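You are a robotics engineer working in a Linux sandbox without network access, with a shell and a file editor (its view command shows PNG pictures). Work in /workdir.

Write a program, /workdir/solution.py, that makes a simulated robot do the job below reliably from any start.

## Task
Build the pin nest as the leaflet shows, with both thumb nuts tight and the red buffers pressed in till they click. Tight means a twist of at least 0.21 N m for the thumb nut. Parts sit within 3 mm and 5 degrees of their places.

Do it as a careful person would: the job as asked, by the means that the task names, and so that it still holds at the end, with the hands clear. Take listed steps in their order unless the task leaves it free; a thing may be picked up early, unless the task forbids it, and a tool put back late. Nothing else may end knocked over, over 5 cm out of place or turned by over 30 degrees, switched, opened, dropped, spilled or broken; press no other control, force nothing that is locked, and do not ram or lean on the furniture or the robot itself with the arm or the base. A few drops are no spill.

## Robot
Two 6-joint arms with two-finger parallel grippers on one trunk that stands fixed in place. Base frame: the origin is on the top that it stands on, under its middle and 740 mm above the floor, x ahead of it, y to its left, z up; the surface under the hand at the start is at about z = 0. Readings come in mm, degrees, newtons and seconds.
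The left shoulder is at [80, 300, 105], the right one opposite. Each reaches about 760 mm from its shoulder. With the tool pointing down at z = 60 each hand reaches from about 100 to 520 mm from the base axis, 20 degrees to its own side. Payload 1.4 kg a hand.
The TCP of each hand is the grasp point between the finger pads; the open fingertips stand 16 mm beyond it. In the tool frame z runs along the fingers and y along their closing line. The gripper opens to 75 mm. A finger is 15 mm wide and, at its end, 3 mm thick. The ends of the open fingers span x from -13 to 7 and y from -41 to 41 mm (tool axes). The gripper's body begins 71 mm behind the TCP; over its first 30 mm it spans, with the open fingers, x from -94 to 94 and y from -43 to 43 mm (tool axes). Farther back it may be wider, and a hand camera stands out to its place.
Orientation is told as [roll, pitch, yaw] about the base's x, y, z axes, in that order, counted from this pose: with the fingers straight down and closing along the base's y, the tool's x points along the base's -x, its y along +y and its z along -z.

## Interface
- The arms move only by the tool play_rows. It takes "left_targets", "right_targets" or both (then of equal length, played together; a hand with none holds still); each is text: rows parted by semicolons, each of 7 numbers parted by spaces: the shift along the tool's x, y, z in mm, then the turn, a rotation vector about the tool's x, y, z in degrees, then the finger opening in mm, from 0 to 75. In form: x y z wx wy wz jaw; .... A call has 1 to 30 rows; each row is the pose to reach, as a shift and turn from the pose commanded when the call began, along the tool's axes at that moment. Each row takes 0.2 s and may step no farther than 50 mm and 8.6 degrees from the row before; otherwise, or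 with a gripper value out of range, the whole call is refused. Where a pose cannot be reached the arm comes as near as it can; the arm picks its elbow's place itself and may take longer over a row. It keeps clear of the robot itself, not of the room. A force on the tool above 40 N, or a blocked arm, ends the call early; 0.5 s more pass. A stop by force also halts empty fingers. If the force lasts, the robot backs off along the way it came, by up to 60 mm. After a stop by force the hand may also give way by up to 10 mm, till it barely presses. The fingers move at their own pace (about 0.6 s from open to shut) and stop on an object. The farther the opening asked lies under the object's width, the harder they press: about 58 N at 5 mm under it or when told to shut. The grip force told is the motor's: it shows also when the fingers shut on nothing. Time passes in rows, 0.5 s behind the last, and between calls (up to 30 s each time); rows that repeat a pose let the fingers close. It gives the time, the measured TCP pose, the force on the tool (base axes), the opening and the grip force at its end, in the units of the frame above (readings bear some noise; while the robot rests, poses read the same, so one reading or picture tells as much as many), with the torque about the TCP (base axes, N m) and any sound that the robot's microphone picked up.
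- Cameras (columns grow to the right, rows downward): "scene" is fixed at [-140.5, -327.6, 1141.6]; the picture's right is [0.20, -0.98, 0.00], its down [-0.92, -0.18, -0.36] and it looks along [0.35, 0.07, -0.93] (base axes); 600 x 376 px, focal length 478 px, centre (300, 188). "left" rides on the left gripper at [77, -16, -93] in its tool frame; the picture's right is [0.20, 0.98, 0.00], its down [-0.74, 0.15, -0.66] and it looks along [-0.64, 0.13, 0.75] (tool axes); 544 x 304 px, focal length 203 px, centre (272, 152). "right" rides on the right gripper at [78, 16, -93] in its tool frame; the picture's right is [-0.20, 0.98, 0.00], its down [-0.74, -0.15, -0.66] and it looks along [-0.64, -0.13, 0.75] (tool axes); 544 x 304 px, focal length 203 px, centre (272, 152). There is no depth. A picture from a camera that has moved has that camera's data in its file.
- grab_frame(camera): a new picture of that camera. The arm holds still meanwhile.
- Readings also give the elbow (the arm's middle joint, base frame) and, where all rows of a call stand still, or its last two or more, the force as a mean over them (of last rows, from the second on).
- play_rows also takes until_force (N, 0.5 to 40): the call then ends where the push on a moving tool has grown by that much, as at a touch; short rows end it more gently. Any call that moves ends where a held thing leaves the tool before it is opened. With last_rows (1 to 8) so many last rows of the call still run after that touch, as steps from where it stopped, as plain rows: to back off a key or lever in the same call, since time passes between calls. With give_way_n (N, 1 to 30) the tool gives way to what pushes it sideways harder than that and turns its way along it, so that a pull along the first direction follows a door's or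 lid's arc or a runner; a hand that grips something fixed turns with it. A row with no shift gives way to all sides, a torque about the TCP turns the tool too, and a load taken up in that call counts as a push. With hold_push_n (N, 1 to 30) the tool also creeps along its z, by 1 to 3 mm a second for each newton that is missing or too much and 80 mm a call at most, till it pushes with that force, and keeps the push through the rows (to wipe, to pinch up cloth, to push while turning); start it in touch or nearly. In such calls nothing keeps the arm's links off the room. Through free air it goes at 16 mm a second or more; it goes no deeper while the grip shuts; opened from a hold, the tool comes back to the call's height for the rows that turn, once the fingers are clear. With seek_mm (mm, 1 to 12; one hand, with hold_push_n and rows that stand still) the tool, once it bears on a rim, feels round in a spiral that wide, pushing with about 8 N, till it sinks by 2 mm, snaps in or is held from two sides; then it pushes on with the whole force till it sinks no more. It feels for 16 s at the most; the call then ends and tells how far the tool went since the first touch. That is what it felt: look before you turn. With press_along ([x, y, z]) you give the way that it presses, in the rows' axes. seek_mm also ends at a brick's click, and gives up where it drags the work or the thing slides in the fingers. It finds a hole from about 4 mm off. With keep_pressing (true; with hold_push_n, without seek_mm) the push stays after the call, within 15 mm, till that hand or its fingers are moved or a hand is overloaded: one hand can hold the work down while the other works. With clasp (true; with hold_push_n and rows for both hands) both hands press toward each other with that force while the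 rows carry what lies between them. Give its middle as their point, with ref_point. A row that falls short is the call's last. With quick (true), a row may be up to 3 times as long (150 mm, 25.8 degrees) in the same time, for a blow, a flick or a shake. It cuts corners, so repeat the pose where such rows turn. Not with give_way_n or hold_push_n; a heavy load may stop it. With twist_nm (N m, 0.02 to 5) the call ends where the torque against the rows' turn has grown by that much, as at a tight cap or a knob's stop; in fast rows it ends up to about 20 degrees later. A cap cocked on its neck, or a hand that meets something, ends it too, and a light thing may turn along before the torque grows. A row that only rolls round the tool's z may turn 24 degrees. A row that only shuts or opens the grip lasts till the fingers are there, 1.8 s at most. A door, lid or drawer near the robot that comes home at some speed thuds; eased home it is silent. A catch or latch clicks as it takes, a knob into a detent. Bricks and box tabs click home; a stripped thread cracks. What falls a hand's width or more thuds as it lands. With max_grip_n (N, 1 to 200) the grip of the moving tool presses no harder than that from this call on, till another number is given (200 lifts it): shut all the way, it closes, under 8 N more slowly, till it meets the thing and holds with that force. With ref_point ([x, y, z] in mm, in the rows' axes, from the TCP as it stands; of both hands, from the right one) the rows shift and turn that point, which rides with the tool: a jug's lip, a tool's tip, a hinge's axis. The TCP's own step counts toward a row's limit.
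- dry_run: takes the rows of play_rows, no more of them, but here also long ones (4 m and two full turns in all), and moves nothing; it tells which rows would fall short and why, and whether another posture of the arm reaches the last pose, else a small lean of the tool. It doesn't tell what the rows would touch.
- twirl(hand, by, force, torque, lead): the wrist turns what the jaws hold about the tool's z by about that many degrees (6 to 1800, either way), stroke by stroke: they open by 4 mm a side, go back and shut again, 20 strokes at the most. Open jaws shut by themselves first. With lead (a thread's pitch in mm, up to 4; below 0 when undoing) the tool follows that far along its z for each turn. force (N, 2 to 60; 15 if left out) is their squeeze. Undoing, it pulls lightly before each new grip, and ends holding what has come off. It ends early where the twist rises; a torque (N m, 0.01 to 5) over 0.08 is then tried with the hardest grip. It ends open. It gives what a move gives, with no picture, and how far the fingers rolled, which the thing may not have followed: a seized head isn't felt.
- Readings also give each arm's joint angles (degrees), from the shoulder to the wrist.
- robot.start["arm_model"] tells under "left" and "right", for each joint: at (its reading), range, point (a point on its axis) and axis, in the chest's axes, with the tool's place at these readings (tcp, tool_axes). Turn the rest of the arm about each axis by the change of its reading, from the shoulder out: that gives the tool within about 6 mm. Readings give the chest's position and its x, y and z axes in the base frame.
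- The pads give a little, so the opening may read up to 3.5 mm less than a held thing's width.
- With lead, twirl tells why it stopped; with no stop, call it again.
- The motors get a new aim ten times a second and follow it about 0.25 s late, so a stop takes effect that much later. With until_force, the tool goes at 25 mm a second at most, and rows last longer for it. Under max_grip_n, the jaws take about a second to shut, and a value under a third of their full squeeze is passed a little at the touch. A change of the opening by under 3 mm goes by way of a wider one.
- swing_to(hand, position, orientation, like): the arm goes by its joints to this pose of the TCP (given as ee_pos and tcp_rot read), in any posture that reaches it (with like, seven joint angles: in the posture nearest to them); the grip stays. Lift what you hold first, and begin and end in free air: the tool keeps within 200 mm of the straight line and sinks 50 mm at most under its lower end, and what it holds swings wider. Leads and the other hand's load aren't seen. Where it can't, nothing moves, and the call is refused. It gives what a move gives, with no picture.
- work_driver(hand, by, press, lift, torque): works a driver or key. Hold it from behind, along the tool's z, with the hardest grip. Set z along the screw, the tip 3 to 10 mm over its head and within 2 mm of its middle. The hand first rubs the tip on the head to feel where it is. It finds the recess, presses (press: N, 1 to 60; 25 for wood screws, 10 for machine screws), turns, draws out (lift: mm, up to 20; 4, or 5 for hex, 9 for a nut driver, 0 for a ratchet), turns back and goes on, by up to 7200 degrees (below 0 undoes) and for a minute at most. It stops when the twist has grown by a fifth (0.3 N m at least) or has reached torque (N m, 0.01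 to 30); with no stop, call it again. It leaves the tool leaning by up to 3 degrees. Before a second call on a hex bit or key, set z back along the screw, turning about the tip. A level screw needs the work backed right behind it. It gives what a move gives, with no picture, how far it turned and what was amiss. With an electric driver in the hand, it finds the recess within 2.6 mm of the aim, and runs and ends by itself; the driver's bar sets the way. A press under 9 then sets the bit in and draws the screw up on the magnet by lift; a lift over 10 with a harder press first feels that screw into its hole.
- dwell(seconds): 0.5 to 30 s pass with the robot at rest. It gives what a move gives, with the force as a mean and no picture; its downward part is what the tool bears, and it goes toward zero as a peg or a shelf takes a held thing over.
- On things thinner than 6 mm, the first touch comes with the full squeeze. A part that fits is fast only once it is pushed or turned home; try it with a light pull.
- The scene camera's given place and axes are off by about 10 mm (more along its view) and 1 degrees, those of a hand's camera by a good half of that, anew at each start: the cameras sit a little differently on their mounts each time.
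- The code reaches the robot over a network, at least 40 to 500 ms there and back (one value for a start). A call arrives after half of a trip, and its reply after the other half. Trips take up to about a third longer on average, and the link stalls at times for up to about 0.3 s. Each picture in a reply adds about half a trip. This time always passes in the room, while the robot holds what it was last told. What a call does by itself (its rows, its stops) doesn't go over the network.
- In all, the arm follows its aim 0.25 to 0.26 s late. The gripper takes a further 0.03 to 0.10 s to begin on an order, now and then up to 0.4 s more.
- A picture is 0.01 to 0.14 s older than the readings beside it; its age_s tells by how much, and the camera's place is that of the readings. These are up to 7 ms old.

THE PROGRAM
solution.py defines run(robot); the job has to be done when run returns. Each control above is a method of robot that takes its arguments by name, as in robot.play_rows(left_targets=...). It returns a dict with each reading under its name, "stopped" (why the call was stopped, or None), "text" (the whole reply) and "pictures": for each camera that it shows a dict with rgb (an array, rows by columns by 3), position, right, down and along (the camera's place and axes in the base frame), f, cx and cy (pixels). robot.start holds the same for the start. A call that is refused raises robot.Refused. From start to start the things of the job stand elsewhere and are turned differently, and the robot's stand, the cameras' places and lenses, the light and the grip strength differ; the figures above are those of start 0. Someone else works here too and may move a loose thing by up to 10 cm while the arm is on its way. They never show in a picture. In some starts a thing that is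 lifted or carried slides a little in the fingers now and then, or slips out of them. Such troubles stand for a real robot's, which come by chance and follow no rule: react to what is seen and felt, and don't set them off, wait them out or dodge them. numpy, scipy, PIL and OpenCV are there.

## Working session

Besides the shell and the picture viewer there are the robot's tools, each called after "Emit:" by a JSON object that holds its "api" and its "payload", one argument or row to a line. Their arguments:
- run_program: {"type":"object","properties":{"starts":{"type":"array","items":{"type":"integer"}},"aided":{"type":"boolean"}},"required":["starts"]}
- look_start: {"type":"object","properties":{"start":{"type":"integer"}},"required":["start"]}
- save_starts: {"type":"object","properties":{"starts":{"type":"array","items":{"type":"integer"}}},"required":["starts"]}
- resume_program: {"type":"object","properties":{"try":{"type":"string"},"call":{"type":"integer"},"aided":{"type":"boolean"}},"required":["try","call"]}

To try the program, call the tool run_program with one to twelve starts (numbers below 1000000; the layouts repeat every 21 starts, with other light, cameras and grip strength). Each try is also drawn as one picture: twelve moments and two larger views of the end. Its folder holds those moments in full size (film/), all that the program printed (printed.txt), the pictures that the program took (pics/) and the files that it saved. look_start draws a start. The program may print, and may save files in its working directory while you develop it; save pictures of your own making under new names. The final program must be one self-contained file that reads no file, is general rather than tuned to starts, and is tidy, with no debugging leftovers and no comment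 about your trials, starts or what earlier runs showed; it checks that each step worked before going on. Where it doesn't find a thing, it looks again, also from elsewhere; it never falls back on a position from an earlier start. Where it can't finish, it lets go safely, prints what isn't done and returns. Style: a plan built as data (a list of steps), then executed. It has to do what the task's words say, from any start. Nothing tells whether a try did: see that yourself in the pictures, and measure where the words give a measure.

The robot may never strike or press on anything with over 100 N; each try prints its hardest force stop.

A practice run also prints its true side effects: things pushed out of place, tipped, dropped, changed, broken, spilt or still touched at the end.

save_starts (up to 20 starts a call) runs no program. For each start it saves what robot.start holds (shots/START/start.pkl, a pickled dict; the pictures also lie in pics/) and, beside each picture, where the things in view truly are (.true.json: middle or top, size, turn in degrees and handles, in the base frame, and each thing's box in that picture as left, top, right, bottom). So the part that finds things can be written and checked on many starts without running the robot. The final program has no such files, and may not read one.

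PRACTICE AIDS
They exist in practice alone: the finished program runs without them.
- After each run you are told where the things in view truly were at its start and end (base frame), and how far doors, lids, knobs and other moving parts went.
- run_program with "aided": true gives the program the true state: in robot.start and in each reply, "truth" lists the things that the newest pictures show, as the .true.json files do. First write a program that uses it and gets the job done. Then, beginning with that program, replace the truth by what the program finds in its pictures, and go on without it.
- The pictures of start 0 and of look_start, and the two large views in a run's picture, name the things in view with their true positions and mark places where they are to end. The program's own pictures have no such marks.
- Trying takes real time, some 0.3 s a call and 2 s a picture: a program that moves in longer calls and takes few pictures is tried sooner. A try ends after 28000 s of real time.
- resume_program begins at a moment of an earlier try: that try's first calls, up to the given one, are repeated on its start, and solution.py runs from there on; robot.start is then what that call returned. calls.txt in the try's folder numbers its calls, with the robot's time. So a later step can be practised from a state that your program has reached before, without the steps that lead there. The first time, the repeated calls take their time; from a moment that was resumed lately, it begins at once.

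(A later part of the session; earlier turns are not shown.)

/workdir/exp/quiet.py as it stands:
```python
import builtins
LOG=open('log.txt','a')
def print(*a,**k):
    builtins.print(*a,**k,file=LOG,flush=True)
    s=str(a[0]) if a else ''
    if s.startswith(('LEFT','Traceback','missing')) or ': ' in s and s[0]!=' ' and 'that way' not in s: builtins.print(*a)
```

```bash
cd /workdir; cat src/i_job.py
```

```text
# ---------------------------------------------------------------- handling parts

FULL_GRIP, LIGHT_GRIP = 200, 12
TIGHT_TWIST = 0.5
THREAD_PITCH = 1.05
PIN_PIVOT = 43 * UP
FINGERTIP = 15.3
WOBBLE = (0.8, 1, 1.2, 1.3, 1.4, 1.4, 1.2, 1, 0.6)


def stood_up(place, foot):
    """The same pose turned upright by the shortest way, with its foot at the given point."""
    axis = np.cross(place[:3, 2], UP)
    return pose(foot, rot_vector(unit(axis) * lean_of(place)) @ place[:3, :3])


def pads_in(grip, shape):
    """The point between the pads at which they bear on a part, in the tool's frame."""
    return out_of(grip, (0, TAB_GRIP * (shape is KEEPER), HOLDS[shape].height))


def can_swing(hand):
    """Whether a hand has a pin crosswise by its shoulder, and well between the pads."""
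    crosswise = hand.held.shape is PIN and abs(tilt_in(hand.grip)) > 48
    return crosswise and hand.opening < 29 and out_of(hand.grip, PIN_SHOULDER[1] * UP)[2] < 9.5


class Workshop:
    """The two hands and the scene; one hand works at a time while the other is parked."""

    def __init__(self, robot):
        self.robot = robot
        self.hands = [Hand(robot, name) for name in SIDES]
        self.hand = self.hands[0]
        self.scene = Scene([hand.model for hand in self.hands])
        self.base_seen = None

    # -- going about

    def park(self, hand):
        if np.abs(hand.joints - PARKED).max() > 5:
            way = find_way(hand, self.scene, PARKED)
            if way is None:
                raise Trouble(f"the {hand.name} hand finds no clear way back")
            hand.follow(way, rest=0, pause=1)

    def use(self, hand):
        if hand is not self.hand:
            self.park(self.hand)
        self.hand = hand

    def travel(self, tool, rise=0):
        """Go to this high over a tool pose, if there is a clear way and the robot would let the hand come down to it."""
        hand = self.hand
        way = find_way(hand, self.scene, hand.model.joints(raised(tool, rise)))
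        if way is None or not hand.may_follow(way, hand.model.joints(tool)):
            hand.barred.append(tool)
            raise Barred(f"the {hand.name} hand cannot get there that way")
        hand.stance, self.base_seen = tool, None
        hand.follow(way, pause=1)

    # -- looking

    def sweep_table(self, hand):
        """Views of all the table round one arm, from other places after each setback."""
        self.use(hand)
        self.park(hand)
        hand.jaw, shots = 75.0, []
        for joints in SURVEY:
            hand.follow([np.array(joints, float) - [9 * (self.scene.setbacks % 3), 0, 0, 0, 0, 0]])
            shots.append(hand.grab())
        hand.follow([PARKED], rest=0)
        if self.scene.base is None:
            hand.model.fit_mount([frame for frame, _, _ in shots], hand.opening)
        return [View(frame, hand.model, joints, jaw) for frame, joints, jaw in shots]

    def look_round(self):
        """Calibrate the arms and find everything on the table."""
        scene, views = self.scene, []
        for hand in self.hands:
            hand.follow([np.array([hand.joints[0], -5, 90, 78, 90, 0]), PARKED], rest=0)
        for scene.setbacks in range(3):
            views += [view for hand in self.hands for view in self.sweep_table(hand)]
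            if scene.base or scene.calibrate(views):
                scene.take_stock(views)
            if not scene.missing():
                break
        if scene.base is None:
            raise Trouble("the base is not in sight")
        scene.map_clutter(views)

    def search(self, point):
        """Look for parts round a point, and all over the table if that leaves one missing."""
        scene, views = self.scene, []
        hand = max(self.hands, key=lambda one: len(viewpoints(one, scene, point)) + 0.5 * (one is self.hand))
        self.use(hand)
        for tool in viewpoints(hand, scene, point):
            with suppress(Trouble):
                self.travel(tool)
                hand.set_jaw(75.0)
                views.append(hand.look())
        dump("search", self, views, point)  #D
        scene.follow_base(views)
        scene.check_round(point, views)
        scene.take_stock(views, length((FINE.points - point)[..., :2]) < 180)
        print("   searched", point, len(views), "missing", dict(scene.missing()))  #D
        for hand in sorted(self.hands, key=lambda one: one is not self.hand):
            if scene.missing():
                views += self.sweep_table(hand)
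                dump("sweep", self, views, point)  #D
                scene.take_stock(views)
                print("   swept; missing", dict(scene.missing()))  #D
        scene.find_fallen(views)
        compare(self)  #D

    def see_part(self, thing, reach=9):
        """Update where a loose part is from a new picture."""
        view, others = self.hand.look(), self.scene.besides(thing)
        shifts = table_shifts(reach, 1.5)
        scores = np.nan_to_num(view.shifted_scores(thing.shape, thing.pose, shifts)) - length(shifts) / 100
        start = nudged(thing.pose, np.r_[shifts[scores.argmax()], 0, 0, 0])
        doubt = resting_doubt(thing.pose, reach / 2) + view.doubt_at(thing.place)
        fit = fit_outline([view], thing.shape, thing.pose, doubt, (3, 3, 2, 2), others, start)
        trace("part", view, thing.shape, fit, thing.pose, others)  #D
        if fit.score < 0.45:
            raise Trouble(f"the {thing.kind} is not where it was")
        thing.pose = fit.pose

    def neighbours(self, thing):
        """The other things, shifted as the base is in the pictures taken since the hand came here."""
        move = np.eye(4) if self.base_seen is None else self.base_seen @ inverse(self.scene.base.pose)
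        return [other if other is self.hand.held else Thing(other.kind, other.shape, move @ other.pose)
                for other in self.scene.besides(thing)]

    def see_base(self, view):
        """Where the base is in this view, or where it was last seen if this shows too little of it."""
        base = self.scene.base
        guess, others = base.pose if self.base_seen is None else self.base_seen, self.neighbours(base)
        fit = fit_outline([view], BASE, guess, 4 * view.doubt_at(base.place), (6, 4, 3, 2, 2), others)
        trace("base", view, BASE, fit, guess, others)  #D
        if fit.score <= 0.5 and fit.seen > 0.25:
            raise Trouble("the base is not where it was")
        self.base_seen = fit.pose if fit.score > 0.5 else guess
        return self.base_seen

    def see_held(self, view, shift=1.5, sink=2.5, slides=(0,), turns=(0,), pivot=None, least=0.4):
        """Update where the held part sits in the fingers, in which it may have slid down or turned by the given amounts."""
        hand = self.hand
        tool, thing = hand.tool, hand.held
        others = [other for other in self.neighbours(thing) if other.shape is PIN]
        pads = out_of(tool, pads_in(hand.grip, thing.shape) if pivot is None else out_of(hand.grip, pivot))
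        axes = np.kron(np.eye(2), tool[:3, :3])
        slack = axes @ spread(0.1, 0.1, 0.1, 0.7, 4, 1) @ axes.T + spread(shift, shift, sink, 0, 0, 0)
        fits = []
        for slide, turn in itertools.product(slides, turns):
            guess = pose(pads - slide * UP, rot_vector(turn * tool[:3, 1])) @ pose(-pads) @ tool @ hand.grip
            to_part = lever(guess[:3, 3] - pads + slide * UP)
            fit = fit_outline([view], thing.shape, guess, to_part @ slack @ to_part.T, (8, 6, 4, 3, 2, 2), others)
            fits.append((0.04 * (slide > 0) + 0.04 * (turn != 0) - fit.score, fit))
        fit = cheapest(fits, None)[1]
        trace("held", view, thing.shape, fit, tool @ hand.grip, others)  #D
        if fit.score > least:
            hand.grip = inverse(tool) @ fit.pose
        elif fit.seen > 0.15:
            raise Trouble(f"the {thing.kind} is not in the fingers as it was")
        thing.pose = tool @ hand.grip

    def see_carried(self, view):
        try:
            self.see_held(view, slides=(0, 4, 8), turns=(0, 10, -10), least=0.5)
        except Trouble:
            self.see_held(view, 3, 3, slides=range(0, 25, 6), turns=range(-48, 49, 12))

    # -- taking and putting down

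    def come_down(self, thing, tool, opening):
        """Bring the hand to a pose at a part, looking at the part on the way."""
        hand, grip = self.hand, inverse(tool) @ thing.pose
        pads = pads_in(grip, thing.shape)
        hand.jaw = opening
        self.travel(tool, headroom(hand, tool, HOLDS[thing.shape].hover))
        thing.misses += 1
        self.see_part(thing)
        above = raised(thing.pose @ inverse(grip), 7)
        hand.slide(above)
        if hand.tool[2, 3] > above[2, 3] + 16:
            raise hand.give_up_stance(f"something is in the way to the {thing.kind}")
        hand.settle(above, pads, 4)
        self.see_part(thing, 3)
        target = out_of(thing.pose @ inverse(grip), pads)
        hand.reach_down(pads, target)
        print("   off by", out_of(hand.tool, pads) - target)  #D
        if length(out_of(hand.tool, pads) - target) > 3.5:
            raise hand.give_up_stance(f"the hand does not get to the {thing.kind}")

    def pick(self, thing, tool):
        hand, hold = self.hand, HOLDS[thing.shape]
        self.come_down(thing, tool, hold.opening)
        hand.set_jaw(0, max_grip_n=FULL_GRIP)
        print("   width", hand.opening, hand.reply[hand.name + "_gripper_force"])  #D
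        if not hold.width - 4.5 < hand.opening < (2 * PIN.radius if thing.shape is PIN else hold.width + 2.5):
            raise Trouble(f"the fingers missed the {thing.kind}")
        hand.held, hand.grip = thing, inverse(hand.tool) @ thing.pose
        if thing.shape is not KEEPER:
            hand.grip = squared(hand.grip)
        hand.grip[1, 3] -= pads_in(hand.grip, thing.shape)[1]
        try:
            self.see_held(hand.look(), 1.5, 0.5)
        except Trouble:
            hand.held = None
            raise
        hand.source, thing.misses = thing.pose, thing.misses - 1
        print("   grip", hand.grip[:3, 3], tilt_in(hand.grip))  #D

    def let_go(self, opening, rise):
        hand = self.hand
        hand.held.pose, hand.held = hand.tool @ hand.grip, None
        hand.set_jaw(opening)
        hand.rise(rise)

    def swing_upright(self):
        """Ease the grip on a pin that was taken lying, so that its own weight turns it foot down."""
        hand = self.hand
        way = np.sign(tilt_in(hand.grip))
        tilt = -40 * way
        tool = choose_swing(hand, self.scene, tilt)
        self.travel(tool)
        self.see_carried(hand.look())
        for force in (2, 1, 1):
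            hand.set_jaw(0, max_grip_n=force)
            hand.slide(tool @ pose(axes=rot_y(-tilt)), 8)
            hand.wait(3)
            print("   eased to", hand.reply[hand.name + "_gripper_force"])  #D
            hand.set_jaw(0, max_grip_n=FULL_GRIP)
            self.see_held(hand.look(), 2, 2, turns=-way * np.arange(0, abs(tilt_in(hand.grip)) + 30, 8), pivot=PIN_PIVOT)
            print("   swung to", tilt_in(hand.grip), "lean", lean_of(hand.held.pose), into(hand.grip, [0, 0, 7]))  #D
            if way * tilt_in(hand.grip) < 20 + 8 * way:
                break

    def put_down(self, tool):
        hand = self.hand
        thing, hold = hand.held, HOLDS[hand.held.shape]
        place = tool @ hand.grip
        self.travel(tool, 25)
        with suppress(Trouble):
            self.see_carried(hand.look())
        pads = pads_in(hand.grip, thing.shape)
        goal = place @ inverse(hand.grip)
        hand.slide(raised(goal, 6), 10)
        hand.settle(raised(goal, 6), pads, 2)
        hand.press(raised(goal, -1), pads, WEIGHTS[thing.shape] + 1)
        self.let_go(hand.opening + 10, hold.hover)
        if thing.kind in KINDS:
            lean = min(KINDS[thing.kind].leans, key=lambda lean: abs(lean - lean_of(place)))
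            thing.pose = pose(thing.middle * [1, 1, 0], rot_z(heading(place[:3, 2]))) @ resting(thing.shape, lean)
        self.see_part(thing)

    def fetch(self, seat):
        """Get a part for a seat into a hand that can put it there; tells the tool's pose at the seat."""
        for _ in range(5):
            if self.hand.held is None:
                hand, thing, tool = choose_part(self.hands, self.scene, seat)
                self.use(hand)
                self.pick(thing, tool)
            hand = self.hand
            if can_swing(hand):
                self.swing_upright()
            stance = seat_stance(hand, self.scene, seat, hand.grip)
            if stance.tool is not None:
                return stance.tool
            self.put_down(choose_relay(hand, self.hands, self.scene, seat))
        raise Trouble(f"the {seat.kind} cannot be brought to its place")

    # -- fitting

    def sight(self, seat, carried=False):
        """Look at the held part and the base; tells the point at which the part's foot enters its seat."""
        view = self.hand.look()
        if carried:
            self.see_carried(view)
        else:
            self.see_held(view, 0.7, 0.7, least=0.3)
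        entry = out_of(self.see_base(view), (*seat.spot, seat.entry))
        print("   foot from entry", self.hand.held.place - entry, self.hand.held.pose[:2, 2] / DEG)  #D
        return entry

    def engage(self, seat):
        """Fetch a part and bring its foot into the mouth of its hole or over the top of its stud; tells that point."""
        tool = self.fetch(seat)
        hand = self.hand
        thing = hand.held
        self.travel(tool, SAFE_HEIGHT - seat.rest)
        entry = self.sight(seat, carried=True)
        hand.heard = ""
        for _ in range(5):
            goal = stood_up(thing.pose, entry + 5 * UP) @ inverse(hand.grip)
            hand.slide(goal, 14)
            hand.settle(goal, hand.grip[:3, 3], 2.5)
            entry = self.sight(seat)
            foot = hand.grip[:3, 3]
            hand.trim(foot, entry)
            hand.land(foot, entry - 11 * UP, WOBBLE)
            print("   landed", out_of(hand.tool, foot) - entry)  #D
            entry = self.sight(seat)
            miss = thing.place - entry
            if hand.snapped or miss[2] < seat.caught - seat.entry and length(miss[:2]) < np.clip(-0.7 * miss[2], 2.2, 4.5):
                return entry
            hand.rise(6)
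        raise Trouble(f"the {thing.kind} does not find its place")

    def lower(self, foot, force):
        """Take the held part straight down till its foot is at a point, and bear on it."""
        hand = self.hand
        hand.press(stood_up(hand.tool @ hand.grip, foot) @ inverse(hand.grip), hand.grip[:3, 3], force)
        print("   lowered", out_of(hand.tool, hand.grip[:3, 3]) - foot, hand.reply[hand.name + "_force"], hand.heard)  #D

    def confirm(self, seat, thing):
        """Check in a new picture that a part sits in its seat."""
        view = self.hand.look()
        thing.pose = self.scene.place_of(seat)
        seen = self.see_base(view) @ pose((*seat.spot, seat.rest))
        others = self.neighbours(thing)
        fit = fit_outline([view], thing.shape, seen, spread(0.5, 0.5, 3, 1.5, 1.5, 0.3), (5, 4, 3, 2, 2), others)
        trace("seated", view, thing.shape, fit, seen, others)  #D
        miss = step_between(raised(seen, 1), fit.pose)
        if fit.score < 0.4 or length(miss[:3]) > 2.8 or length(miss[3:]) > 3:
            thing.pose = nudged(thing.pose, miss * (fit.score > 0.4))
            raise Trouble(f"the {thing.kind} does not sit in its place")
        self.scene.fitted[seat] = thing

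    def fit_loosely(self, seat):
        """Put a pin in its hole or a sleeve on its stud."""
        entry = self.engage(seat)
        hand, thing, foot = self.hand, self.hand.held, entry - (seat.entry - seat.rest) * UP
        self.lower(foot, WEIGHTS[thing.shape] + 2)
        if out_of(hand.tool, hand.grip[:3, 3])[2] > foot[2] + 2:
            hand.land(hand.grip[:3, 3], foot - 5 * UP, WOBBLE)
            print("   eased", out_of(hand.tool, hand.grip[:3, 3]) - foot)  #D
        self.let_go(HOLDS[thing.shape].width + 7, 45)
        self.confirm(seat, thing)

    def sight_keeper(self):
        """Look at the held keeper and the base; tells the base's pose, turned as the keeper is."""
        view = self.hand.look()
        self.see_held(view, slides=(0, 3), turns=(0, 6, -6))
        base = turned_like(self.see_base(view), self.hand.held.pose, 180)
        print("   keeper from base", step_between(base, self.hand.held.pose))  #D
        return base

    def fit_keeper(self, seat):
        """Lower the keeper over the pins, whose cones lead it, and on over the studs."""
        tool = self.fetch(seat)
        hand = self.hand
        keeper = hand.held
        self.travel(tool, headroom(hand, tool, SAFE_HEIGHT + 6 - seat.rest))
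        self.see_carried(hand.look())
        for heights in ((seat.entry + 6, seat.entry - 4), *[(seat.entry - 2, seat.entry - 6)] * 3):
            for height in heights:
                base = self.sight_keeper()
                goal = raised(base, height) @ inverse(hand.grip)
                hand.slide(goal, 10)
                hand.settle(goal, hand.grip[:3, 3], 2)
            hand.press(raised(base, seat.rest) @ inverse(hand.grip), hand.grip[:3, 3], WEIGHTS[KEEPER] + 2, 4)
            if into(self.sight_keeper(), keeper.place)[2] < seat.caught:
                self.let_go(HOLDS[KEEPER].opening, 60)
                return self.confirm(seat, keeper)
        raise Trouble("the keeper does not go down over the pins")

    def set_on(self, seat):
        """Put a nut on its stud or a buffer in its hole, and keep hold of it."""
        self.engage(seat)
        self.scene.fitted[seat] = self.hand.held

    def hand_to_seat(self, seat, grips):
        """Go on with the hand that best gets at the part in a seat in one of these grips; tells the tool's pose there."""
        scene = self.scene
        stances = [(*seat_stance(hand, scene, seat, grip), hand) for hand in self.hands for grip in grips]
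        _, tool, hand = cheapest(stances, (*NO_STANCE, None))
        if hand is None:
            raise Trouble(f"no hand can get at the {seat.kind}")
        self.use(hand)
        return raised(tool, scene.fitted[seat].place[2] - scene.place_of(seat)[2, 3])

    # -- fastening

    def see_nut(self, seat):
        """Look at a nut on its stud; tells where its foot is, and how far it has yet to go down."""
        view, nut = self.hand.look(), self.scene.fitted[seat]
        base, others = self.see_base(view), self.neighbours(nut)
        guesses = [base @ pose((*seat.spot, height)) for height in np.arange(seat.rest, seat.entry, 3)]
        fits = [fit_outline([view], NUT, guess, spread(0.4, 0.4, 2, 0.3, 0.3, 0.3), others=others) for guess in guesses]
        fit = max(fits, key=lambda fit: fit.score)
        trace("nut", view, NUT, fit, guesses[0], others)  #D
        if fit.score < 0.45:
            raise Trouble("the nut is not on its stud")
        height = into(base, fit.pose[:3, 3])[2] - seat.rest
        nut.pose = raised(self.scene.place_of(seat), height)
        print("   nut height", round(height, 2), "tcp off", self.hand.tool[:3, 3] - fit.pose[:3, 3])  #D
        return fit.pose[:3, 3], height

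    def tighten_nut(self, seat):
        """Run a nut down its stud stroke by stroke, feeling for its seat near the end, and pull it tight."""
        nut = self.scene.fitted[seat]
        if self.hand.held is not nut:
            self.pick(nut, self.hand_to_seat(seat, [grip_at(NUT, 0)]))
        hand = self.hand
        first, *_, last = stroke_yaws(hand, self.scene, seat)
        descent = THREAD_PITCH * (first - last) / 360
        foot, height = self.see_nut(seat)
        tool, hand.held = stood_up(hand.tool @ hand.grip, foot) @ inverse(hand.grip), None
        hand.set_jaw(0, max_grip_n=LIGHT_GRIP)
        for count in range(int(12 / descent)):
            try:
                hand.spin(tool, foot, last, 18 if count else 8, 0, **({"twist_nm": 0.12} if height < 2.4 * descent else {}))
            except Stopped as stop:  #D
                print("   ", stop)  #D
                if self.see_nut(seat)[1] < 1.5 and self.pull_tight(tool, foot, last):  #D
                    break  #D
            except Stopped:
                if self.see_nut(seat)[1] < 1.5 and self.pull_tight(tool, foot, last):
                    break
            print("   stroke", count, hand.tool[:3, 3] - foot, hand.opening, hand.twist, hand.reply["time"])  #D
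            hand.spin(pose(foot - descent * UP) @ inverse(grip_at(NUT, 0)), foot, first, 21, NUT_OPENING)
            foot, height = self.see_nut(seat) if count % 3 == 0 or height < 4 * descent else (foot - descent * UP, height - descent)
            tool = pose(foot) @ inverse(grip_at(NUT, 0))
        else:
            raise Trouble("the nut does not come tight")
        nut.fastened = True
        hand.set_jaw(NUT_OPENING)
        hand.rise(45)

    def pull_tight(self, tool, foot, last):
        """Go on turning a seated nut with the hardest grip; tells whether the twist came up to the mark."""
        hand, tight = self.hand, False
        hand.set_jaw(0, max_grip_n=FULL_GRIP)
        for yaw in np.arange(hand.yaw_about(foot) - 4, last - 5, -3.5)[:15]:
            hand.spin(tool, foot, yaw, 10, 0)
            print("   twist", round(yaw), hand.twist, (joints_for(hand.side, hand.command) - hand.reading)[5].round(2), hand.heard)  #D
            if tight := hand.twist > TIGHT_TWIST:
                break
        hand.take_over()
        hand.set_jaw(0, max_grip_n=LIGHT_GRIP)
        return tight

    def push_with_fingertips(self, seat):
        """Bear on the top of a buffer with shut fingers, harder each time, till it is heard to snap in."""
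        buffer, over_it = self.scene.fitted[seat], BUFFER.height + FINGERTIP + 1 - HOLDS[BUFFER].depth
        tool = self.hand_to_seat(seat, [grip_at(BUFFER, 0, over_it)])
        hand = self.hand
        hand.heard = ""
        self.come_down(buffer, tool, 0)
        goal = raised(hand.tool, self.scene.place_of(seat)[2, 3] - buffer.place[2] - 1)
        for force in (12, 20, 28):
            if not hand.snapped:
                hand.press(goal, FINGERTIP * UP, force)
                print("   pushed", hand.tool[:3, 3] - goal[:3, 3], hand.reply[hand.name + "_force"], hand.heard)  #D
        hand.rise(35)
        hand.set_jaw(HOLDS[BUFFER].opening)

    def press_buffer(self, seat):
        """Press a buffer into its hole till it clicks: as it is held, or else from above."""
        buffer, hand = self.scene.fitted[seat], self.hand
        if hand.held is buffer:
            if not hand.snapped:
                self.lower(out_of(self.base_seen, (*seat.spot, seat.rest)), 15)
                hand.take_over()
            self.let_go(HOLDS[BUFFER].width + 7, 45)
        else:
            self.push_with_fingertips(seat)
        buffer.fastened = self.hand.snapped
        if not buffer.fastened:
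            raise Trouble("the buffer has not clicked")
        self.confirm(seat, buffer)

    # -- when a step has gone wrong

    def free_hand(self, seat):
        """Get the working hand empty and up in the air."""
        hand, scene = self.hand, self.scene
        if hand.held in scene.fitted.values():
            hand.held = None
        if hand.held is not None and not hand.gripping:
            hand.held.pose = hand.tool @ hand.grip
            scene.forget(hand.held)
            hand.held = None
        if hand.held is None:
            hand.set_jaw(min(hand.opening + 8, 75))
        hand.rise(max(110 - hand.tool[2, 3], 10))
        if hand.held is not None:
            self.put_down(choose_relay(hand, self.hands, scene, seat))

    def recover(self, seat, trouble):
        """Free the hand, and find out where the parts round the place of the trouble now are."""
        point = self.hand.tool[:3, 3] if trouble.place is None else trouble.place
        self.scene.setbacks += 1
        self.free_hand(seat)
        self.search(point)

    def withdraw(self, seat):
        """Leave both hands empty and clear of the work."""
        hand = self.hand
        with suppress(Trouble):
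            self.free_hand(seat)
        with suppress(Trouble):
            if hand.held is not None:
                hand.press(raised(hand.tool, -out_of(hand.tool, hand.load())[:, 2].min()), np.zeros(3), 3)
                self.let_go(HOLDS[hand.held.shape].opening, 80)
        with suppress(Trouble):
            self.park(hand)


# ---------------------------------------------------------------- the plan

Step = namedtuple("Step", "name action seat fastens")
PLAN = [
    Step("brass pin in the middle hole", Workshop.fit_loosely, PIN_SEATS[0], False),
    *[Step(f"steel pin {k} in its hole", Workshop.fit_loosely, seat, False) for k, seat in enumerate(PIN_SEATS[1:], 1)],
    *[Step(f"sleeve {k} on its stud", Workshop.fit_loosely, seat, False) for k, seat in enumerate(SLEEVE_SEATS, 1)],
    Step("keeper over the pins", Workshop.fit_keeper, KEEPER_SEAT, False),
    *[step for k, seat in enumerate(NUT_SEATS, 1) for step in (
        Step(f"thumb nut {k} on its stud", Workshop.set_on, seat, False),
        Step(f"thumb nut {k} tight", Workshop.tighten_nut, seat, True))],
    *[step for k, seat in enumerate(BUFFER_SEATS, 1) for step in (
        Step(f"buffer {k} in its hole", Workshop.set_on, seat, False),
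        Step(f"buffer {k} clicked home", Workshop.press_buffer, seat, True))],
]
MOST_TROUBLES_A_STEP = 9


def pending(scene):
    """The steps of the plan that are not done."""
    return [step for step in PLAN if step.seat not in scene.fitted or step.fastens and not scene.fitted[step.seat].fastened]


def carry_out(shop):
    """Take the steps in their order; after a trouble, take stock and go on with the first one that is not done."""
    troubles, upset = Counter(), None
    while steps := pending(shop.scene):
        step = steps[0]
        print("\n==", step.name, "upset" * bool(upset), "t", max(hand.reply["time"] for hand in shop.hands), "call", shop.robot.n, clock())  #D
        try:
            if upset:
                shop.recover(step.seat, upset)
            else:
                step.action(shop, step.seat)
            upset = None
            save(shop, "c%04d.pkl" % shop.robot.n)  #D
        except Trouble as trouble:
            print(f"{step.name}: {trouble}")
            save(shop, "x%04d.pkl" % shop.robot.n)  #D
            barred = isinstance(trouble, Barred)
            troubles[step], upset = troubles[step] + (0.05 if barred else 1), upset if barred else trouble
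            if troubles[step] >= MOST_TROUBLES_A_STEP:
                return


def run(robot):
    shop = Workshop(robot)
    try:
        shop.look_round()
        carry_out(shop)
    except Exception as error:
        print(f"The work is broken off: {error!r}")
    left = pending(shop.scene)
    shop.withdraw(left[0].seat if left else None)
    print("Not done: " + "; ".join(step.name for step in left) if left else "The pin nest is built.")
```

```bash
cd /workdir; python3 build.py exp/dbg.py exp/quiet.py exp/e6.py; python3 -c "import ast;ast.parse(open('solution.py').read())"; cat src/g_hand.py
```

```text
# ---------------------------------------------------------------- moving a hand

FRICTION_LAG = np.array([0.45, 0.95, 0.85, 0.68, 0.78, 0.85])
STIFFNESS = np.array([80, 80, 80, 10, 10, 10]) * DEG
LEAST_MOVE = np.array([0.1, 0.12, 0.12, 0.14, 0.14, 0.3])
WEIGHTS = {PIN: 3.1, KEEPER: 2.0, SLEEVE: 0.2, NUT: 0.2, BUFFER: 0.05}


@cache
def finger_points(jaw):
    points = []
    for z in (16, 12, 8, 4, 0, -6, -12, -20, -28, -38, -50, -62):
        far = np.interp(z, (-62, -38, 13, 16), (-58, -54, -8, -6))
        thickness = np.interp(z, (-52, -12, 16), (25, 7.5, 3))
        for x in np.linspace(far, 6.7, int((6.7 - far) / 6) + 2):
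            outer = 3 + (thickness - 3) * np.interp(x, (far, far / 2), (0.4, 1))
            points += [(x, way * (jaw / 2 + y), z) for way in (-1, 1) for y in (0, outer)]
    return np.array(points)


def body_points(side):
    rails = itertools.product(np.linspace(-92, 6, 8), np.linspace(-48, 48, 8), [-69])
    camera = itertools.product((62, 80, 97), -side * np.array([-4, 16, 36]), (-83, -105, -125))
    barrel = [ring_points((-44, 0, z), 46, 20)[:, :3] for z in (-100, -135, -170, -205)]
    return np.vstack([list(rails), list(camera), *barrel])


class Hand:
    """One arm. Poses given to it and told by it are true ones; it allows for friction and for the arm's errors."""

    def __init__(self, robot, name):
        self.robot, self.name, self.side = robot, name, SIDES[name]
        self.command = tool_reading(robot.start, name)
        self.model = ArmModel(self.side, inverse(self.command) @ camera_reading(robot.start["pictures"][name]))
        self.reply, self.reading, self.play = robot.start, joints_for(self.side, self.command), np.zeros(6)
        self.lags = np.array([-FRICTION_LAG, 0 * FRICTION_LAG, FRICTION_LAG])
        self.jaw, self.held, self.grip, self.heard = 75.0, None, None, ""
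        self.source, self.stance, self.barred = None, self.command, []
        self.body = body_points(self.side)

    @property
    def joints(self):
        return self.reading + self.play

    @property
    def tool(self):
        return self.model.tool(self.joints)

    @property
    def opening(self):
        return self.reply[self.name + "_gripper_width"]

    @property
    def gripping(self):
        return self.opening > 5

    @property
    def snapped(self):
        """Whether a catch was heard to take, and not to give again since."""
        return max(self.heard.rfind("snap"), self.heard.rfind("click")) > self.heard.rfind("pop")

    @property
    def twist(self):
        """The torque with which something resists a clockwise turn of the hand."""
        return self.reply[self.name + "_ft_torque"][2]

    def solved(self, tool, near, slack=2):
        """Joint angles for a pose, or the rough ones given if the arm is not in its usual posture."""
        joints = joints_for(self.side, tool)
        return joints if np.all(np.abs(joints - near) < slack) else near

    def note(self, reply):
        reading = self.solved(tool_reading(reply, self.name), np.delete(reply[self.name + "_joint angles"], 2))
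        self.play = np.clip(self.play - (reading - self.reading), -BACKLASH, BACKLASH)
        self.reply, self.reading = reply, reading
        self.heard += reply["text"].partition("heard:")[2]

    def call(self, control, **arguments):
        try:
            self.note(getattr(self.robot, control)(**arguments))
        except self.robot.Refused as refusal:
            raise Trouble(f"the robot refused a move: {refusal}") from refusal

    def rows(self, commands):
        steps = [step_between(pose(), inverse(self.command) @ command) for command in commands]
        return {self.name + "_targets": ";".join(" ".join(f"{value:.3f}" for value in (*step, self.jaw)) for step in steps)}

    def may_follow(self, waypoints, goal):
        """Whether the robot, which keeps clear of itself, would let the hand get to the end of a way and on to a goal."""
        path = [joints for start, end in zip([self.joints, *waypoints], waypoints)
                for joints in np.linspace(start, end, int(np.abs(end - start).max() / 18) + 2)[1:]]
        path = [*path[::-(len(path) // 29 + 1)][::-1], goal]
        try:
            text = self.robot.dry_run(**self.rows([tool_at(self.side, joints) for joints in path]))["text"]
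        except self.robot.Refused:
            return True
        short = [int(row) for row in re.findall(r"\d+", text.partition("fall short:")[2].partition("(")[0])]
        print("   dry run", len(path), text[:150]) if short else None  #D
        return max(short, default=-1) < len(path) - 1

    def give_up_stance(self, text):
        """The trouble of a stance that has proved to be blocked; it is not tried again."""
        self.barred.append(self.stance)
        self.take_over()
        return Trouble(text)

    def send(self, commands, **options):
        """Play commanded poses as rows."""
        for first in range(0, len(commands), 30):
            batch = commands[first:first + 30]
            self.call("play_rows", **self.rows(batch), **options)
            self.command, stopped = batch[-1], self.reply["stopped"]
            if stopped:
                self.take_over()
                raise Stopped(stopped)
            if self.held is not None and not self.gripping:
                raise Trouble(f"the {self.held.kind} has left the fingers")

    def take_over(self):
        """After a move that the robot has ended by itself, command the present pose so that the command is known again."""
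        self.command = tool_reading(self.reply, self.name)
        angles = Rotation.from_matrix(self.command[:3, :3] @ FINGERS_DOWN).as_euler("xyz", degrees=True)
        self.call("swing_to", hand=self.name, position=self.command[:3, 3].tolist(), orientation=angles.tolist(),
                  like=list(self.reply[self.name + "_joint angles"]))

    def between(self, start, end, pace):
        """Joint angles from start to end, no more than `pace` mm a row apart."""
        whole = step_between(tool_at(self.side, start), tool_at(self.side, end))
        for count in itertools.count(max(int(length(whole[:3]) / pace), 1)):
            path = np.linspace(start, end, count + 1)
            tools = [tool_at(self.side, joints) for joints in path]
            steps = np.array([step_between(a, b) for a, b in zip(tools, tools[1:])])
            if length(steps[:, :3]).max() <= pace and length(steps[:, 3:]).max() <= min(pace / 2, 7.5):
                return list(path[1:])

    def slopes(self, joints, point):
        """How a point of the hand moves, in mm for a degree of each joint."""
        places = [out_of(self.model.tool(joints + 0.1 * row), point) for row in np.eye(7, 6, -1)]
        return (np.array(places[1:]) - places[0]).T / 0.1

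    def strain(self, joints, point, force):
        """How far the joints must be told beyond where they are to push with a force at a point of the hand."""
        return force @ self.slopes(joints, point) / DEG / 1000 / STIFFNESS

    def aim(self, joints, way):
        """The command that brings the joints to these angles when they come the given way, with their load."""
        edges = np.where(np.abs(way) > LEAST_MOVE, np.sign(way), 0).astype(int) + 1
        aim = joints - self.play * (edges == 1) + self.lags[edges, range(6)]
        if self.held is not None:
            shape = self.held.shape
            aim += self.strain(joints, out_of(self.grip, shape.height / 2 * UP), WEIGHTS[shape] * UP)
        return aim

    def run(self, aims, pace=42, rest=2):
        """Command the joint angles one after the other, and the last for some more rows."""
        path = [self.solved(self.command, self.reading, 45)]
        for aim in aims:
            path += self.between(path[-1], aim, pace)
        self.send([tool_at(self.side, joints) for joints in path[1:] + path[-1:] * rest])

    def follow(self, waypoints, pace=42, rest=2, pause=0):
        """Go through the given joint angles, leading each joint by its friction."""
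        aims = [self.aim(end, end - start) for start, end in zip([self.joints, *waypoints], waypoints)]
        self.run([aim for aim in aims[:-1] for _ in range(1 + pause)] + aims[-1:], pace, rest)
        if rest and length(step_between(self.tool, self.model.tool(waypoints[-1]))[:3]) > 30:
            raise self.give_up_stance(f"something holds the {self.name} hand back")

    def shift(self, step):
        """Turn the joints a little in free air, and learn from it how far each one trails."""
        start, told = self.joints, np.abs(step) > LEAST_MOVE
        self.run([self.aim(start + step, step)], 10)
        short = (start + step - self.joints).clip(-0.8, 0.8) * told
        back, forth = self.lags[[0, 2]] + np.where([step < 0, step > 0], 0.65, 0.3) * short
        friction = ((forth - back) / 2).clip(FRICTION_LAG / 2, FRICTION_LAG + 0.6)
        self.lags = ((back + forth) / 2).clip(-1.8, 1.8) + np.outer([-1, 0, 1], friction)

    def line_to(self, goal, spacing=12):
        """Joint angles along a straight line of the tool."""
        start, step = self.tool, step_between(self.tool, goal)
        count = int(max(length(step[:3]) / spacing, length(step[3:]) / 4)) + 1
        path = [self.model.joints(nudged(start, step * k / count)) for k in range(1, count + 1)]
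        if min(map(joint_room, path)) < -3:
            raise Trouble(f"the {self.name} hand cannot go there in a straight line")
        return list(np.clip(path, JOINT_MIN + 1, JOINT_MAX - 1))

    def slide(self, goal, pace=20):
        self.follow(self.line_to(goal), pace)

    def rise(self, height):
        """Go straight up by this much, or as far as the arm reaches."""
        goals = [raised(self.tool, share * height) for share in (1, 0.7, 0.4, 0.2)]
        goal = next((goal for goal in goals if joint_room(self.model.joints(goal)) > -1), None)
        self.follow([self.joints - [0, height / 7, 0, 0, 0, 0]] if goal is None else self.line_to(goal), 20)

    def settle(self, goal, point, tolerance=1.5, tries=3):
        """Work the joints out of their friction till a point of the hand is where it should be."""
        wanted = self.model.joints(goal)
        for _ in range(tries):
            print("   settle", out_of(goal, point) - out_of(self.tool, point), wanted - self.joints)  #D
            if length(out_of(goal, point) - out_of(self.tool, point)) < tolerance:
                break
            self.shift(wanted - self.joints)

    def landing(self, point, target):
        """The turns of the shoulder's pitch and of the wrist that take a point of the hand to a target."""
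        step = np.zeros(6)
        step[[1, 3, 4]] = np.linalg.solve(self.slopes(self.joints, point)[:, [1, 3, 4]], target - out_of(self.tool, point))
        return step

    def trim(self, point, target, tries=4):
        """Turn the wrist till the shoulder alone would set a point of the hand down on the target."""
        for _ in range(tries):
            step = self.landing(point, target) * [0, 0, 0, 1, 1, 0]
            print("   trim", step[3:5], self.lags[[0, 2], 3:5].T.ravel())  #D
            if np.abs(step).max() < 0.17:
                break
            self.shift(step)

    def land(self, point, target, wobble=()):
        """Lower a point of the hand to a target by the shoulder alone; a wobble of the wrist eases it into a hole."""
        step = self.landing(point, target) * [0, 1, 0, 0, 0, 0]
        aim = self.aim(self.joints + step, step)
        circle = [aim + [0, 0, 0, *(size * rot_z(60 * k)[:2, 0]), 0] for k, size in enumerate(wobble)]
        self.run([*self.between(self.solved(self.command, self.reading, 45), aim, 5), aim, *circle, aim], rest=1)

    def reach_down(self, point, target):
        """Bring a point of the hand, which is a little over a target in free air, right onto it."""
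        self.trim(point, target, 2)
        self.land(point, target)
        for _ in range(3):
            step = self.landing(point, target)
            if length(out_of(self.tool, point) - target) > 2:
                self.shift(step)

    def press(self, goal, point, force, pace=8):
        """Go down to a pose in a straight line, then bear down at a point of the hand without bending the wrist."""
        path = self.line_to(goal, 6)
        aims = [self.aim(end, path[-1] - self.joints) for end in path]
        self.run([*aims, aims[-1] + self.strain(path[-1], point, -force * UP)], pace)

    def yaw_about(self, centre):
        """The tool's yaw, counted from the direction in which a point lies from the arm."""
        return (yaw_of(self.tool) - heading(centre - arm_foot(self.side)) + 180) % 360 - 180

    def spin(self, tool, centre, yaw, pace, jaw, **options):
        """Set the jaws, then turn a tool pose about the upright line through a point, from the present yaw to this one."""
        trailing = step_between(tool_reading(self.reply, self.name), self.command)[5]
        start, ahead = self.yaw_about(centre) + trailing, heading(centre - arm_foot(self.side)) - yaw_of(tool)
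        turns = ahead + np.linspace(start, yaw, int(abs(yaw - start) / pace) + 2)[1:]
        path = [self.model.joints(pose(centre, rot_z(turn)) @ pose(-centre) @ tool) for turn in turns]
        if min(map(joint_room, path)) < 0:
            raise Trouble(f"the {self.name} hand cannot turn so far")
        aims = [tool_at(self.side, self.aim(end, end - before)) for before, end in zip([self.joints, *path], path)]
        first = [self.command] * (jaw != self.jaw)
        self.jaw = jaw
        self.send([*first, *aims, aims[-1]], quick=True, **options)

    def set_jaw(self, opening, **options):
        self.jaw = opening
        self.send([self.command], **options)

    def wait(self, seconds):
        self.run([], rest=round(seconds / 0.2))

    def points(self, joints, jaw, load=None):
        """Points on the hand, on its wrist and on what it carries."""
        tool = self.model.tool(joints)
        _, elbow, wrist, knuckle = arm_chain(self.side, joints)[1]
        links = np.linspace(elbow, wrist, 6)[2:, None] + 38 * np.array([[1, 0, 0], [-1, 0, 0], [0, 1, 0], [0, -1, 0], [0, 0, -1]])
        own = [finger_points(round(jaw)), self.body] + ([] if load is None else [load])
        return np.vstack([out_of(tool, np.vstack(own)), links.reshape(-1, 3)])

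    def load(self):
        return None if self.held is None else out_of(self.grip, self.held.shape.skin)

    def grab(self):
        reply = self.robot.grab_frame(camera=self.name)
        frame = reply["pictures"][self.name]
        self.heard += reply["text"].partition("heard:")[2]
        self.reading = self.solved(camera_reading(frame) @ inverse(self.model.told_mount), self.reading, 20)
        return frame, self.joints, self.opening

    def look(self):
        frame, joints, jaw = self.grab()
        return View(frame, self.model, joints, jaw)


SURVEY = ([(swing, -12, 98, 76, 66, 90) for swing in (-105, -65, -25, 15, 50)]
          + [(swing, 0, 92, 82, 90, 0) for swing in (55, 0, -55)]
          + [(swing, -5, 90, 81, 115, -90) for swing in (-60, -20, 20, 60)])
PARKED = np.array([-60.0, -12, 98, 76, 90, 0])
```

```bash
cd /workdir; cat src/h_planning.py
```

```text
# ---------------------------------------------------------------- planning

# How a kind of part is held: its width between the pads, the opening to come down with, how far beyond the TCP
# the pads take it, at what height on the part, how far over that the hand stops to look,
# and at what leans it may be put down, the best first.
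Hold = namedtuple("Hold", "width opening depth height hover leans")
HOLDS = {
    PIN: Hold(27, 49, 6, 37.5, 58, (0, 99)),
    SLEEVE: Hold(20, 40, 11, 8, 35, (0, 20, 35)),
    NUT: Hold(28, 42, 11, 9.5, 35, (0, 12, 22, 90, 100)),
    BUFFER: Hold(17.5, 42, 9, 22, 40, (0, 94, 115, 130)),
    KEEPER: Hold(34, 50, 10, 4, 40, ()),
}
TILTS = (0, 10, -10, 20, -20, 30, 38, -28, -36)
TAB_GRIP = 82.0
PIN_SHOULDER, PIN_COLLAR = {1: 48.3, -1: 51.5}, 19.0
NUT_OPENING = 37
SAFE_HEIGHT = 84.0
RELAY_COST = 120
FAVOURED_ROLLS = (0, 50, -50, 85, -85)
Stance = namedtuple("Stance", "cost tool")
NO_STANCE = Stance(np.inf, None)


def cheapest(options, default):
    return min((option for option in options if option[0] < np.inf), key=lambda option: option[0], default=default)


def grip_at(shape, tilt, height=None, yaw=0):
    """The pose of a part in fingers that lean by `tilt` against its axis."""
    hold = HOLDS[shape]
    pads = tool_pose((0, TAB_GRIP * (shape is KEEPER), height or hold.height), yaw, tilt)
    return inverse(pads @ pose((0, 0, -hold.depth)))


def backed_off(shape, tool, floor=0.0):
    """A tool pose drawn back along the fingers till their open ends clear the floor, as far as they still hold the part."""
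    hold = HOLDS[shape]
    lowest = out_of(tool, finger_points(hold.opening))[:, 2].min()
    return tool @ pose((0, 0, -np.clip((floor + 2.5 - lowest) / max(-tool[2, 2], 0.5), 0, 14.5 - hold.depth)))


def squared(grip):
    """The same grip of a round part, with the part's y turned to the fingers' closing line."""
    return grip @ pose(axes=rot_z(heading(grip[1]) - 90))


def tilt_in(grip):
    """How far the fingers lean against the axis of the part that they hold."""
    return np.arctan2(-grip[0, 2], -grip[2, 2]) / DEG


def grips_for(shape, lean=0.0):
    """The ways to take a part that leans by this much, each after how awkward it is."""
    ways = (1, -1)
    if shape is KEEPER:
        return [(abs(tilt), grip_at(shape, tilt, yaw=90 * way)) for tilt in TILTS for way in ways]
    if lean < 25:
        return [(abs(tilt) / 2, grip_at(shape, tilt)) for tilt in TILTS]
    if shape is PIN:
        return [(effort + abs(slant) / 2, grip_at(shape, way * (lean - slant), height))
                for slant in (0, 12, -12, 24, -24, 36, -36, 48) for way in ways
                for effort, height in ((52 - 7 * way + 100 * (way < 0 and slant < -12), PIN_SHOULDER[way]), (220, PIN_COLLAR))]
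    return [(200 - 4 * slant, grip_at(shape, way * (lean - slant))) for slant in (42, 38, 32, 20, 0, -20, -35) for way in ways]


def spun(shape, place):
    """The poses that a part cannot be told from, as far as a hand from above could use them."""
    if shape is KEEPER:
        spins = (0, 180)
    elif abs(place[2, 2]) > 0.9:
        spins = range(0, 360, 15)
    else:
        spins = heading(place[2]) + np.array([0, 180])[:, None] + [0, 12, -12, 24, -24, 34, -34]
    return [place @ pose(axes=rot_z(spin)) for spin in np.ravel(spins)]


def cramped(side, tool):
    """How far the hand or its camera comes into the space round the foot of an arm that the robot may keep it out of."""
    points = out_of(tool, [(-25, 0, -42), (80, -16 * side, -100)])
    across = np.min([length((points - arm_foot(one))[:, :2]) for one in SIDES.values()], 0)
    return np.sum(np.maximum((152, 112) - np.hypot(across, np.maximum(points[:, 2] - 78, 0)), 0))


def headroom(hand, tool, height):
    """As much of this height over a tool pose as is within the arm's reach."""
    heights = height * np.array([1, 0.85, 0.7, 0.55, 0.4, 0.3])
    return next((height for height in heights if joint_room(hand.model.joints(raised(tool, height))) >= 3), 0)


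def stance_cost(hand, scene, tool, jaw, rise, ignore):
    """How awkward a tool pose and the way up from it are; infinite if they are out of reach or blocked.

    After each setback another roll of the wrist is favoured, so that the same thing is not tried twice.
    """
    if tool[2, 2] > -0.5 or length(tool[:3, 3] - arm_foot(hand.side)) > 680:
        return np.inf
    if any(np.abs((tool - other) * [55, 55, 55, 1]).max() < 12 for other in hand.barred):
        return np.inf
    path = [hand.model.joints(raised(tool, height)) for height in (0, rise)]
    room = min(map(joint_room, path))
    if room < 3:
        return np.inf
    points = hand.points(path[0], jaw)
    if points[:, 2].min() < 0:
        return np.inf
    gap = scene.clearance(np.vstack([points + height * UP for height in np.arange(0, rise + 1, 12)]), ignore)
    if gap < 0.3:
        return np.inf
    sway, roll = path[0][4] - 90, path[0][5] - FAVOURED_ROLLS[scene.setbacks % len(FAVOURED_ROLLS)]
    posture = (roll / 40) ** 2 + (sway / 15) ** 2 + 200 * tool[2, 1] ** 2 + 6 * cramped(hand.side, tool)
    return 60 / min(gap, 15) + 40 / min(room, 20) + posture


def best_stance(hand, scene, tools, jaw, rise, ignore):
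    return cheapest((Stance(stance_cost(hand, scene, tool, jaw, rise, ignore), tool) for tool in tools), NO_STANCE)


def taking_stance(hand, scene, thing, place, grip):
    """The least awkward tool pose that takes a part in this grip.

    In a tight spot a finger may come down close by it, or the hand may come in low.
    """
    hold, floor = HOLDS[thing.shape], floor_under(out_of(place, [thing.shape.height / 2 * UP]), scene.besides(thing))[0]
    tools = [way @ inverse(grip) for way in spun(thing.shape, place)]
    asides = (0, 5, -5, 9, -9)[:5 if 25 < lean_of(place) < 155 else 3]
    best = NO_STANCE
    for effort, aside, rise in [*[(12 * abs(aside), aside, hold.hover) for aside in asides], (130, 0, 0.3 * hold.hover)]:
        if effort < best.cost:
            shifted = [backed_off(thing.shape, tool @ pose((0, aside, 0)), floor) for tool in tools]
            cost, tool = best_stance(hand, scene, shifted, hold.opening, rise, [thing])
            best = cheapest([best, Stance(cost + effort, tool)], NO_STANCE)
    return best


def stroke_yaws(hand, scene, seat):
    """The longest run of yaws, counted from the stud's direction, through which a hand can turn a nut clockwise."""
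    tcp = (scene.place_of(seat) @ inverse(grip_at(NUT, 0)))[:3, 3]
    bearing, ignore = heading(tcp - arm_foot(hand.side)), [hand.held, scene.fitted.get(seat)]
    runs = itertools.groupby(range(98, -99, -14),
                             lambda yaw: stance_cost(hand, scene, tool_pose(tcp, bearing + yaw), NUT_OPENING, 12, ignore) < np.inf)
    return max((list(run) for free, run in runs if free), key=len, default=[])


def seat_stance(hand, scene, seat, grip):
    """The tool pose that has a part in this grip in its seat; for a nut, it is the one that begins a stroke."""
    shape, place = shape_of(seat.kind), scene.place_of(seat)
    places = spun(shape, place)
    if shape is NUT:
        yaws = stroke_yaws(hand, scene, seat) if abs(tilt_in(grip)) < 8 else []
        ahead = heading(place[:3, 3] - arm_foot(hand.side)) - yaw_of(place @ inverse(grip))
        places = [place @ pose(axes=rot_z(ahead + yaws[1 + scene.setbacks % 3]))] if len(yaws) > 9 else []
    tools = [place @ inverse(grip) for place in places]
    return best_stance(hand, scene, tools, HOLDS[shape].width + 6, SAFE_HEIGHT - seat.rest, [hand.held, scene.fitted.get(seat)])


def ways_on(hands, scene, seat, lean):
    """For a part that leans by this much: each hand and grip, after the effort of getting it to its seat from there."""
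    shape, ways = shape_of(seat.kind), []
    for hand in hands:
        swung = seat_stance(hand, scene, seat, grip_at(shape, 20)) if shape is PIN and lean > 25 else None
        for effort, grip in grips_for(shape, lean):
            onward = swung or seat_stance(hand, scene, seat, inverse(backed_off(shape, inverse(grip))))
            ways.append((effort + min(onward.cost, RELAY_COST), hand, grip))
    return sorted(ways, key=lambda way: way[0])


def choose_part(hands, scene, seat):
    """The hand, the part and the tool pose with which to begin on a seat; parts that lie on the base come first."""
    best = (np.inf, None, None, None)
    parts, ways = scene.loose(seat.kind), cache(lambda lean: ways_on(hands, scene, seat, lean))
    for thing in sorted(parts, key=lambda thing: lean_of(thing.pose)):
        off_base = BASE.footprint.distance(*into(scene.base.pose, thing.middle)[:2]) > 5
        for effort, hand, grip in ways(5 * round(lean_of(thing.pose) / 5)):
            effort += 25 * thing.misses + 300 * off_base
            if effort + 6 < best[0]:
                stance = taking_stance(hand, scene, thing, thing.pose, grip)
                best = min(best, (effort + stance.cost, hand, thing, stance.tool), key=lambda option: option[0])
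    if best[0] == np.inf:
        raise Trouble(f"no {seat.kind} is in sight and in reach", parts[0].middle if parts else scene.last_seen.get(seat.kind))
    print("   chose", best[0] - 300, best[1].name, best[2].middle, "lean", lean_of(best[2].pose), "tilt", tilt_in(inverse(best[3]) @ best[2].pose), "spin", best[3][2, 1] / DEG)  #D
    return best[1:]


def choose_relay(hand, hands, scene, seat):
    """The tool pose that puts the held part down where it is best taken up again for its seat, or else where it came from."""
    thing, tilt = hand.held, tilt_in(hand.grip)
    shape, hold = thing.shape, HOLDS[thing.shape]
    spots = scene.free_spots(45, [thing])
    for lean in (lean for lean in hold.leans if abs(abs(tilt) - lean) < 58):
        rest, options = resting(shape, lean * np.sign(tilt)), []
        for effort, taker, grip in ways_on(hands, scene, seat, 0 if lean < 45 else 92)[:3]:
            def detour(spot):
                stretch = sum((length(spot - arm_foot(one.side)) - 320) ** 2 for one in (hand, taker))
                return stretch / 800 + length(spot - hand.tool[:3, 3]) / 25
            for spot in sorted(spots, key=detour)[:45:3]:
                tools = [pose(spot, rot_z(yaw)) @ rest @ inverse(hand.grip) for yaw in range(0, 360, 20)]
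                giving = best_stance(hand, scene, [raised(tool, 1.5) for tool in tools], hold.width + 9, hold.hover, [thing])
                if giving.tool is not None:
                    taking = taking_stance(taker, scene, thing, giving.tool @ hand.grip if lean > 45 else pose(spot), grip)
                    options.append((effort + detour(spot) + giving.cost + min(taking.cost, RELAY_COST), raised(giving.tool, -1.5)))
        if options:
            print("   relay", lean, cheapest(options, None)[0], cheapest(options, None)[1][:3, 3])  #D
            return cheapest(options, None)[1]
    rests = [raised(rest.pose, KEEPER_REST) for rest in scene.named("plate rest") if shape is KEEPER]
    tools = [raised(place @ inverse(hand.grip), 1.5) for home in [*rests, hand.source] for place in spun(shape, home)]
    tool = best_stance(hand, scene, tools, hold.width + 9, 25, [thing]).tool
    if tool is None:
        raise Trouble(f"there is no room to put the {thing.kind} down")
    return raised(tool, -1.5)


def choose_swing(hand, scene, tilt):
    """A tool pose low over bare table, fingers down, from which the hand can also lean by `tilt`."""
    here = hand.tool[:3, 3]
    spots = scene.free_spots(45, [hand.held])
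    for spot in sorted(spots, key=lambda spot: length(spot - here) + 2 * abs(length(spot - arm_foot(hand.side)) - 300)):
        def cost(yaw):
            return sum(stance_cost(hand, scene, tool_pose(spot + 68 * UP, yaw, one), 30, 20, [hand.held]) for one in (0, tilt))
        effort, yaw = cheapest([(cost(yaw), yaw) for yaw in range(0, 360, 20)], (np.inf, 0))
        if effort < 50:
            return tool_pose(spot + 68 * UP, yaw)
    raise Trouble("there is no room to swing the pin upright")


def viewpoints(hand, scene, point):
    """Tool poses from which a hand's camera sees a point on the table from different sides."""
    bearing, found = heading(point - arm_foot(hand.side)), []
    for turn in np.array([0, 70, -70]) + 20 * (scene.setbacks % 3 - 1):
        tools = [pose(point * [1, 1, 0], rot_z(bearing) @ rot_y(-tilt) @ rot_z(turn) @ FINGERS_DOWN) @ pose((0, 0, -away))
                 for tilt, away in ((0, 115), (15, 120), (-15, 120), (30, 135), (42, 160), (-30, 135))]
        found += [tool for tool in tools if stance_cost(hand, scene, tool, 75, 0, ()) < 35][:1]
    return found


def cruising(joints):
    return np.array([joints[0], -5, 90, 78, 90, joints[5]])


def find_way(hand, scene, goal):
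    """Waypoints in joint angles that take the hand and its load to `goal` clear of everything, or None."""
    load, jaw = hand.load(), max(hand.jaw, hand.opening)

    def gap(path):
        points = np.vstack([hand.points(joints, jaw, load) for joints in path])
        return min(scene.clearance(points, [hand.held]), points[:, 2].min() + 5), points[:, 2].min()

    def column(end):
        lifts = [hand.model.joints(raised(hand.model.tool(end), height)) for height in (25, 50, 75, 100)]
        return [end, *itertools.takewhile(lambda joints: joint_room(joints) > 2, lifts)]

    ups, downs = column(hand.joints), column(goal)
    highs = [top + share * (cruising(top) - top) for top in (ups[-1], downs[-1]) for share in (0.3, 0.6, 1)]
    for top, other in itertools.permutations((ups[-1], downs[-1])):
        aside = cruising(np.r_[min(top[0], 40), top[1:]])
        highs += [np.r_[top[0], PARKED[1:]], np.r_[top[:5], other[5]], aside, np.r_[aside[:5], other[5]],
                  np.r_[other[0], top[1:]], np.r_[min(top[0], 65), top[1:]]]
    bent = [hand.model.joints(raised(hand.model.tool(top), 50)).clip(JOINT_MIN + 3, JOINT_MAX - 3) for top in (ups[-1], downs[-1])]
    nodes = [*ups, *highs, *[joints for joints in bent if joint_room(joints) > 0], *downs[::-1]]
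    gaps = [gap([node])[0] for node in (hand.joints, goal)]
    costs = np.array([[12 + np.max(np.abs(a - b) * [1, 1, 1, 1, 1, 0.8]) for b in nodes] for a in nodes])
    checked = set()
    while True:
        previous = shortest_path(costs, indices=0, return_predecessors=True)[1]
        if previous[-1] < 0:
            return None
        way = [len(nodes) - 1]
        while way[0] != 0:
            way.insert(0, previous[way[0]])
        legs = [leg for leg in zip(way, way[1:]) if leg not in checked]
        if not legs:
            return [nodes[k] for k in way[1:]]
        for a, b in legs:
            checked.add((a, b))
            least, lowest = gap([nodes[a], *hand.between(nodes[a], nodes[b], 16)])
            if b < len(ups) or a >= len(nodes) - len(downs):
                costs[a, b] += 300 * max(min(gaps[0], gaps[-1], 4) - 1.5 - least, 0)
            else:
                costs[a, b] += 25 * max(16 - least, 0) + 300 * max(4 - least, 0) + 4 * max(SAFE_HEIGHT + 6 - lowest, 0)
            costs[a, b] *= least > min(gaps[0], gaps[-1], 2) - 4
```

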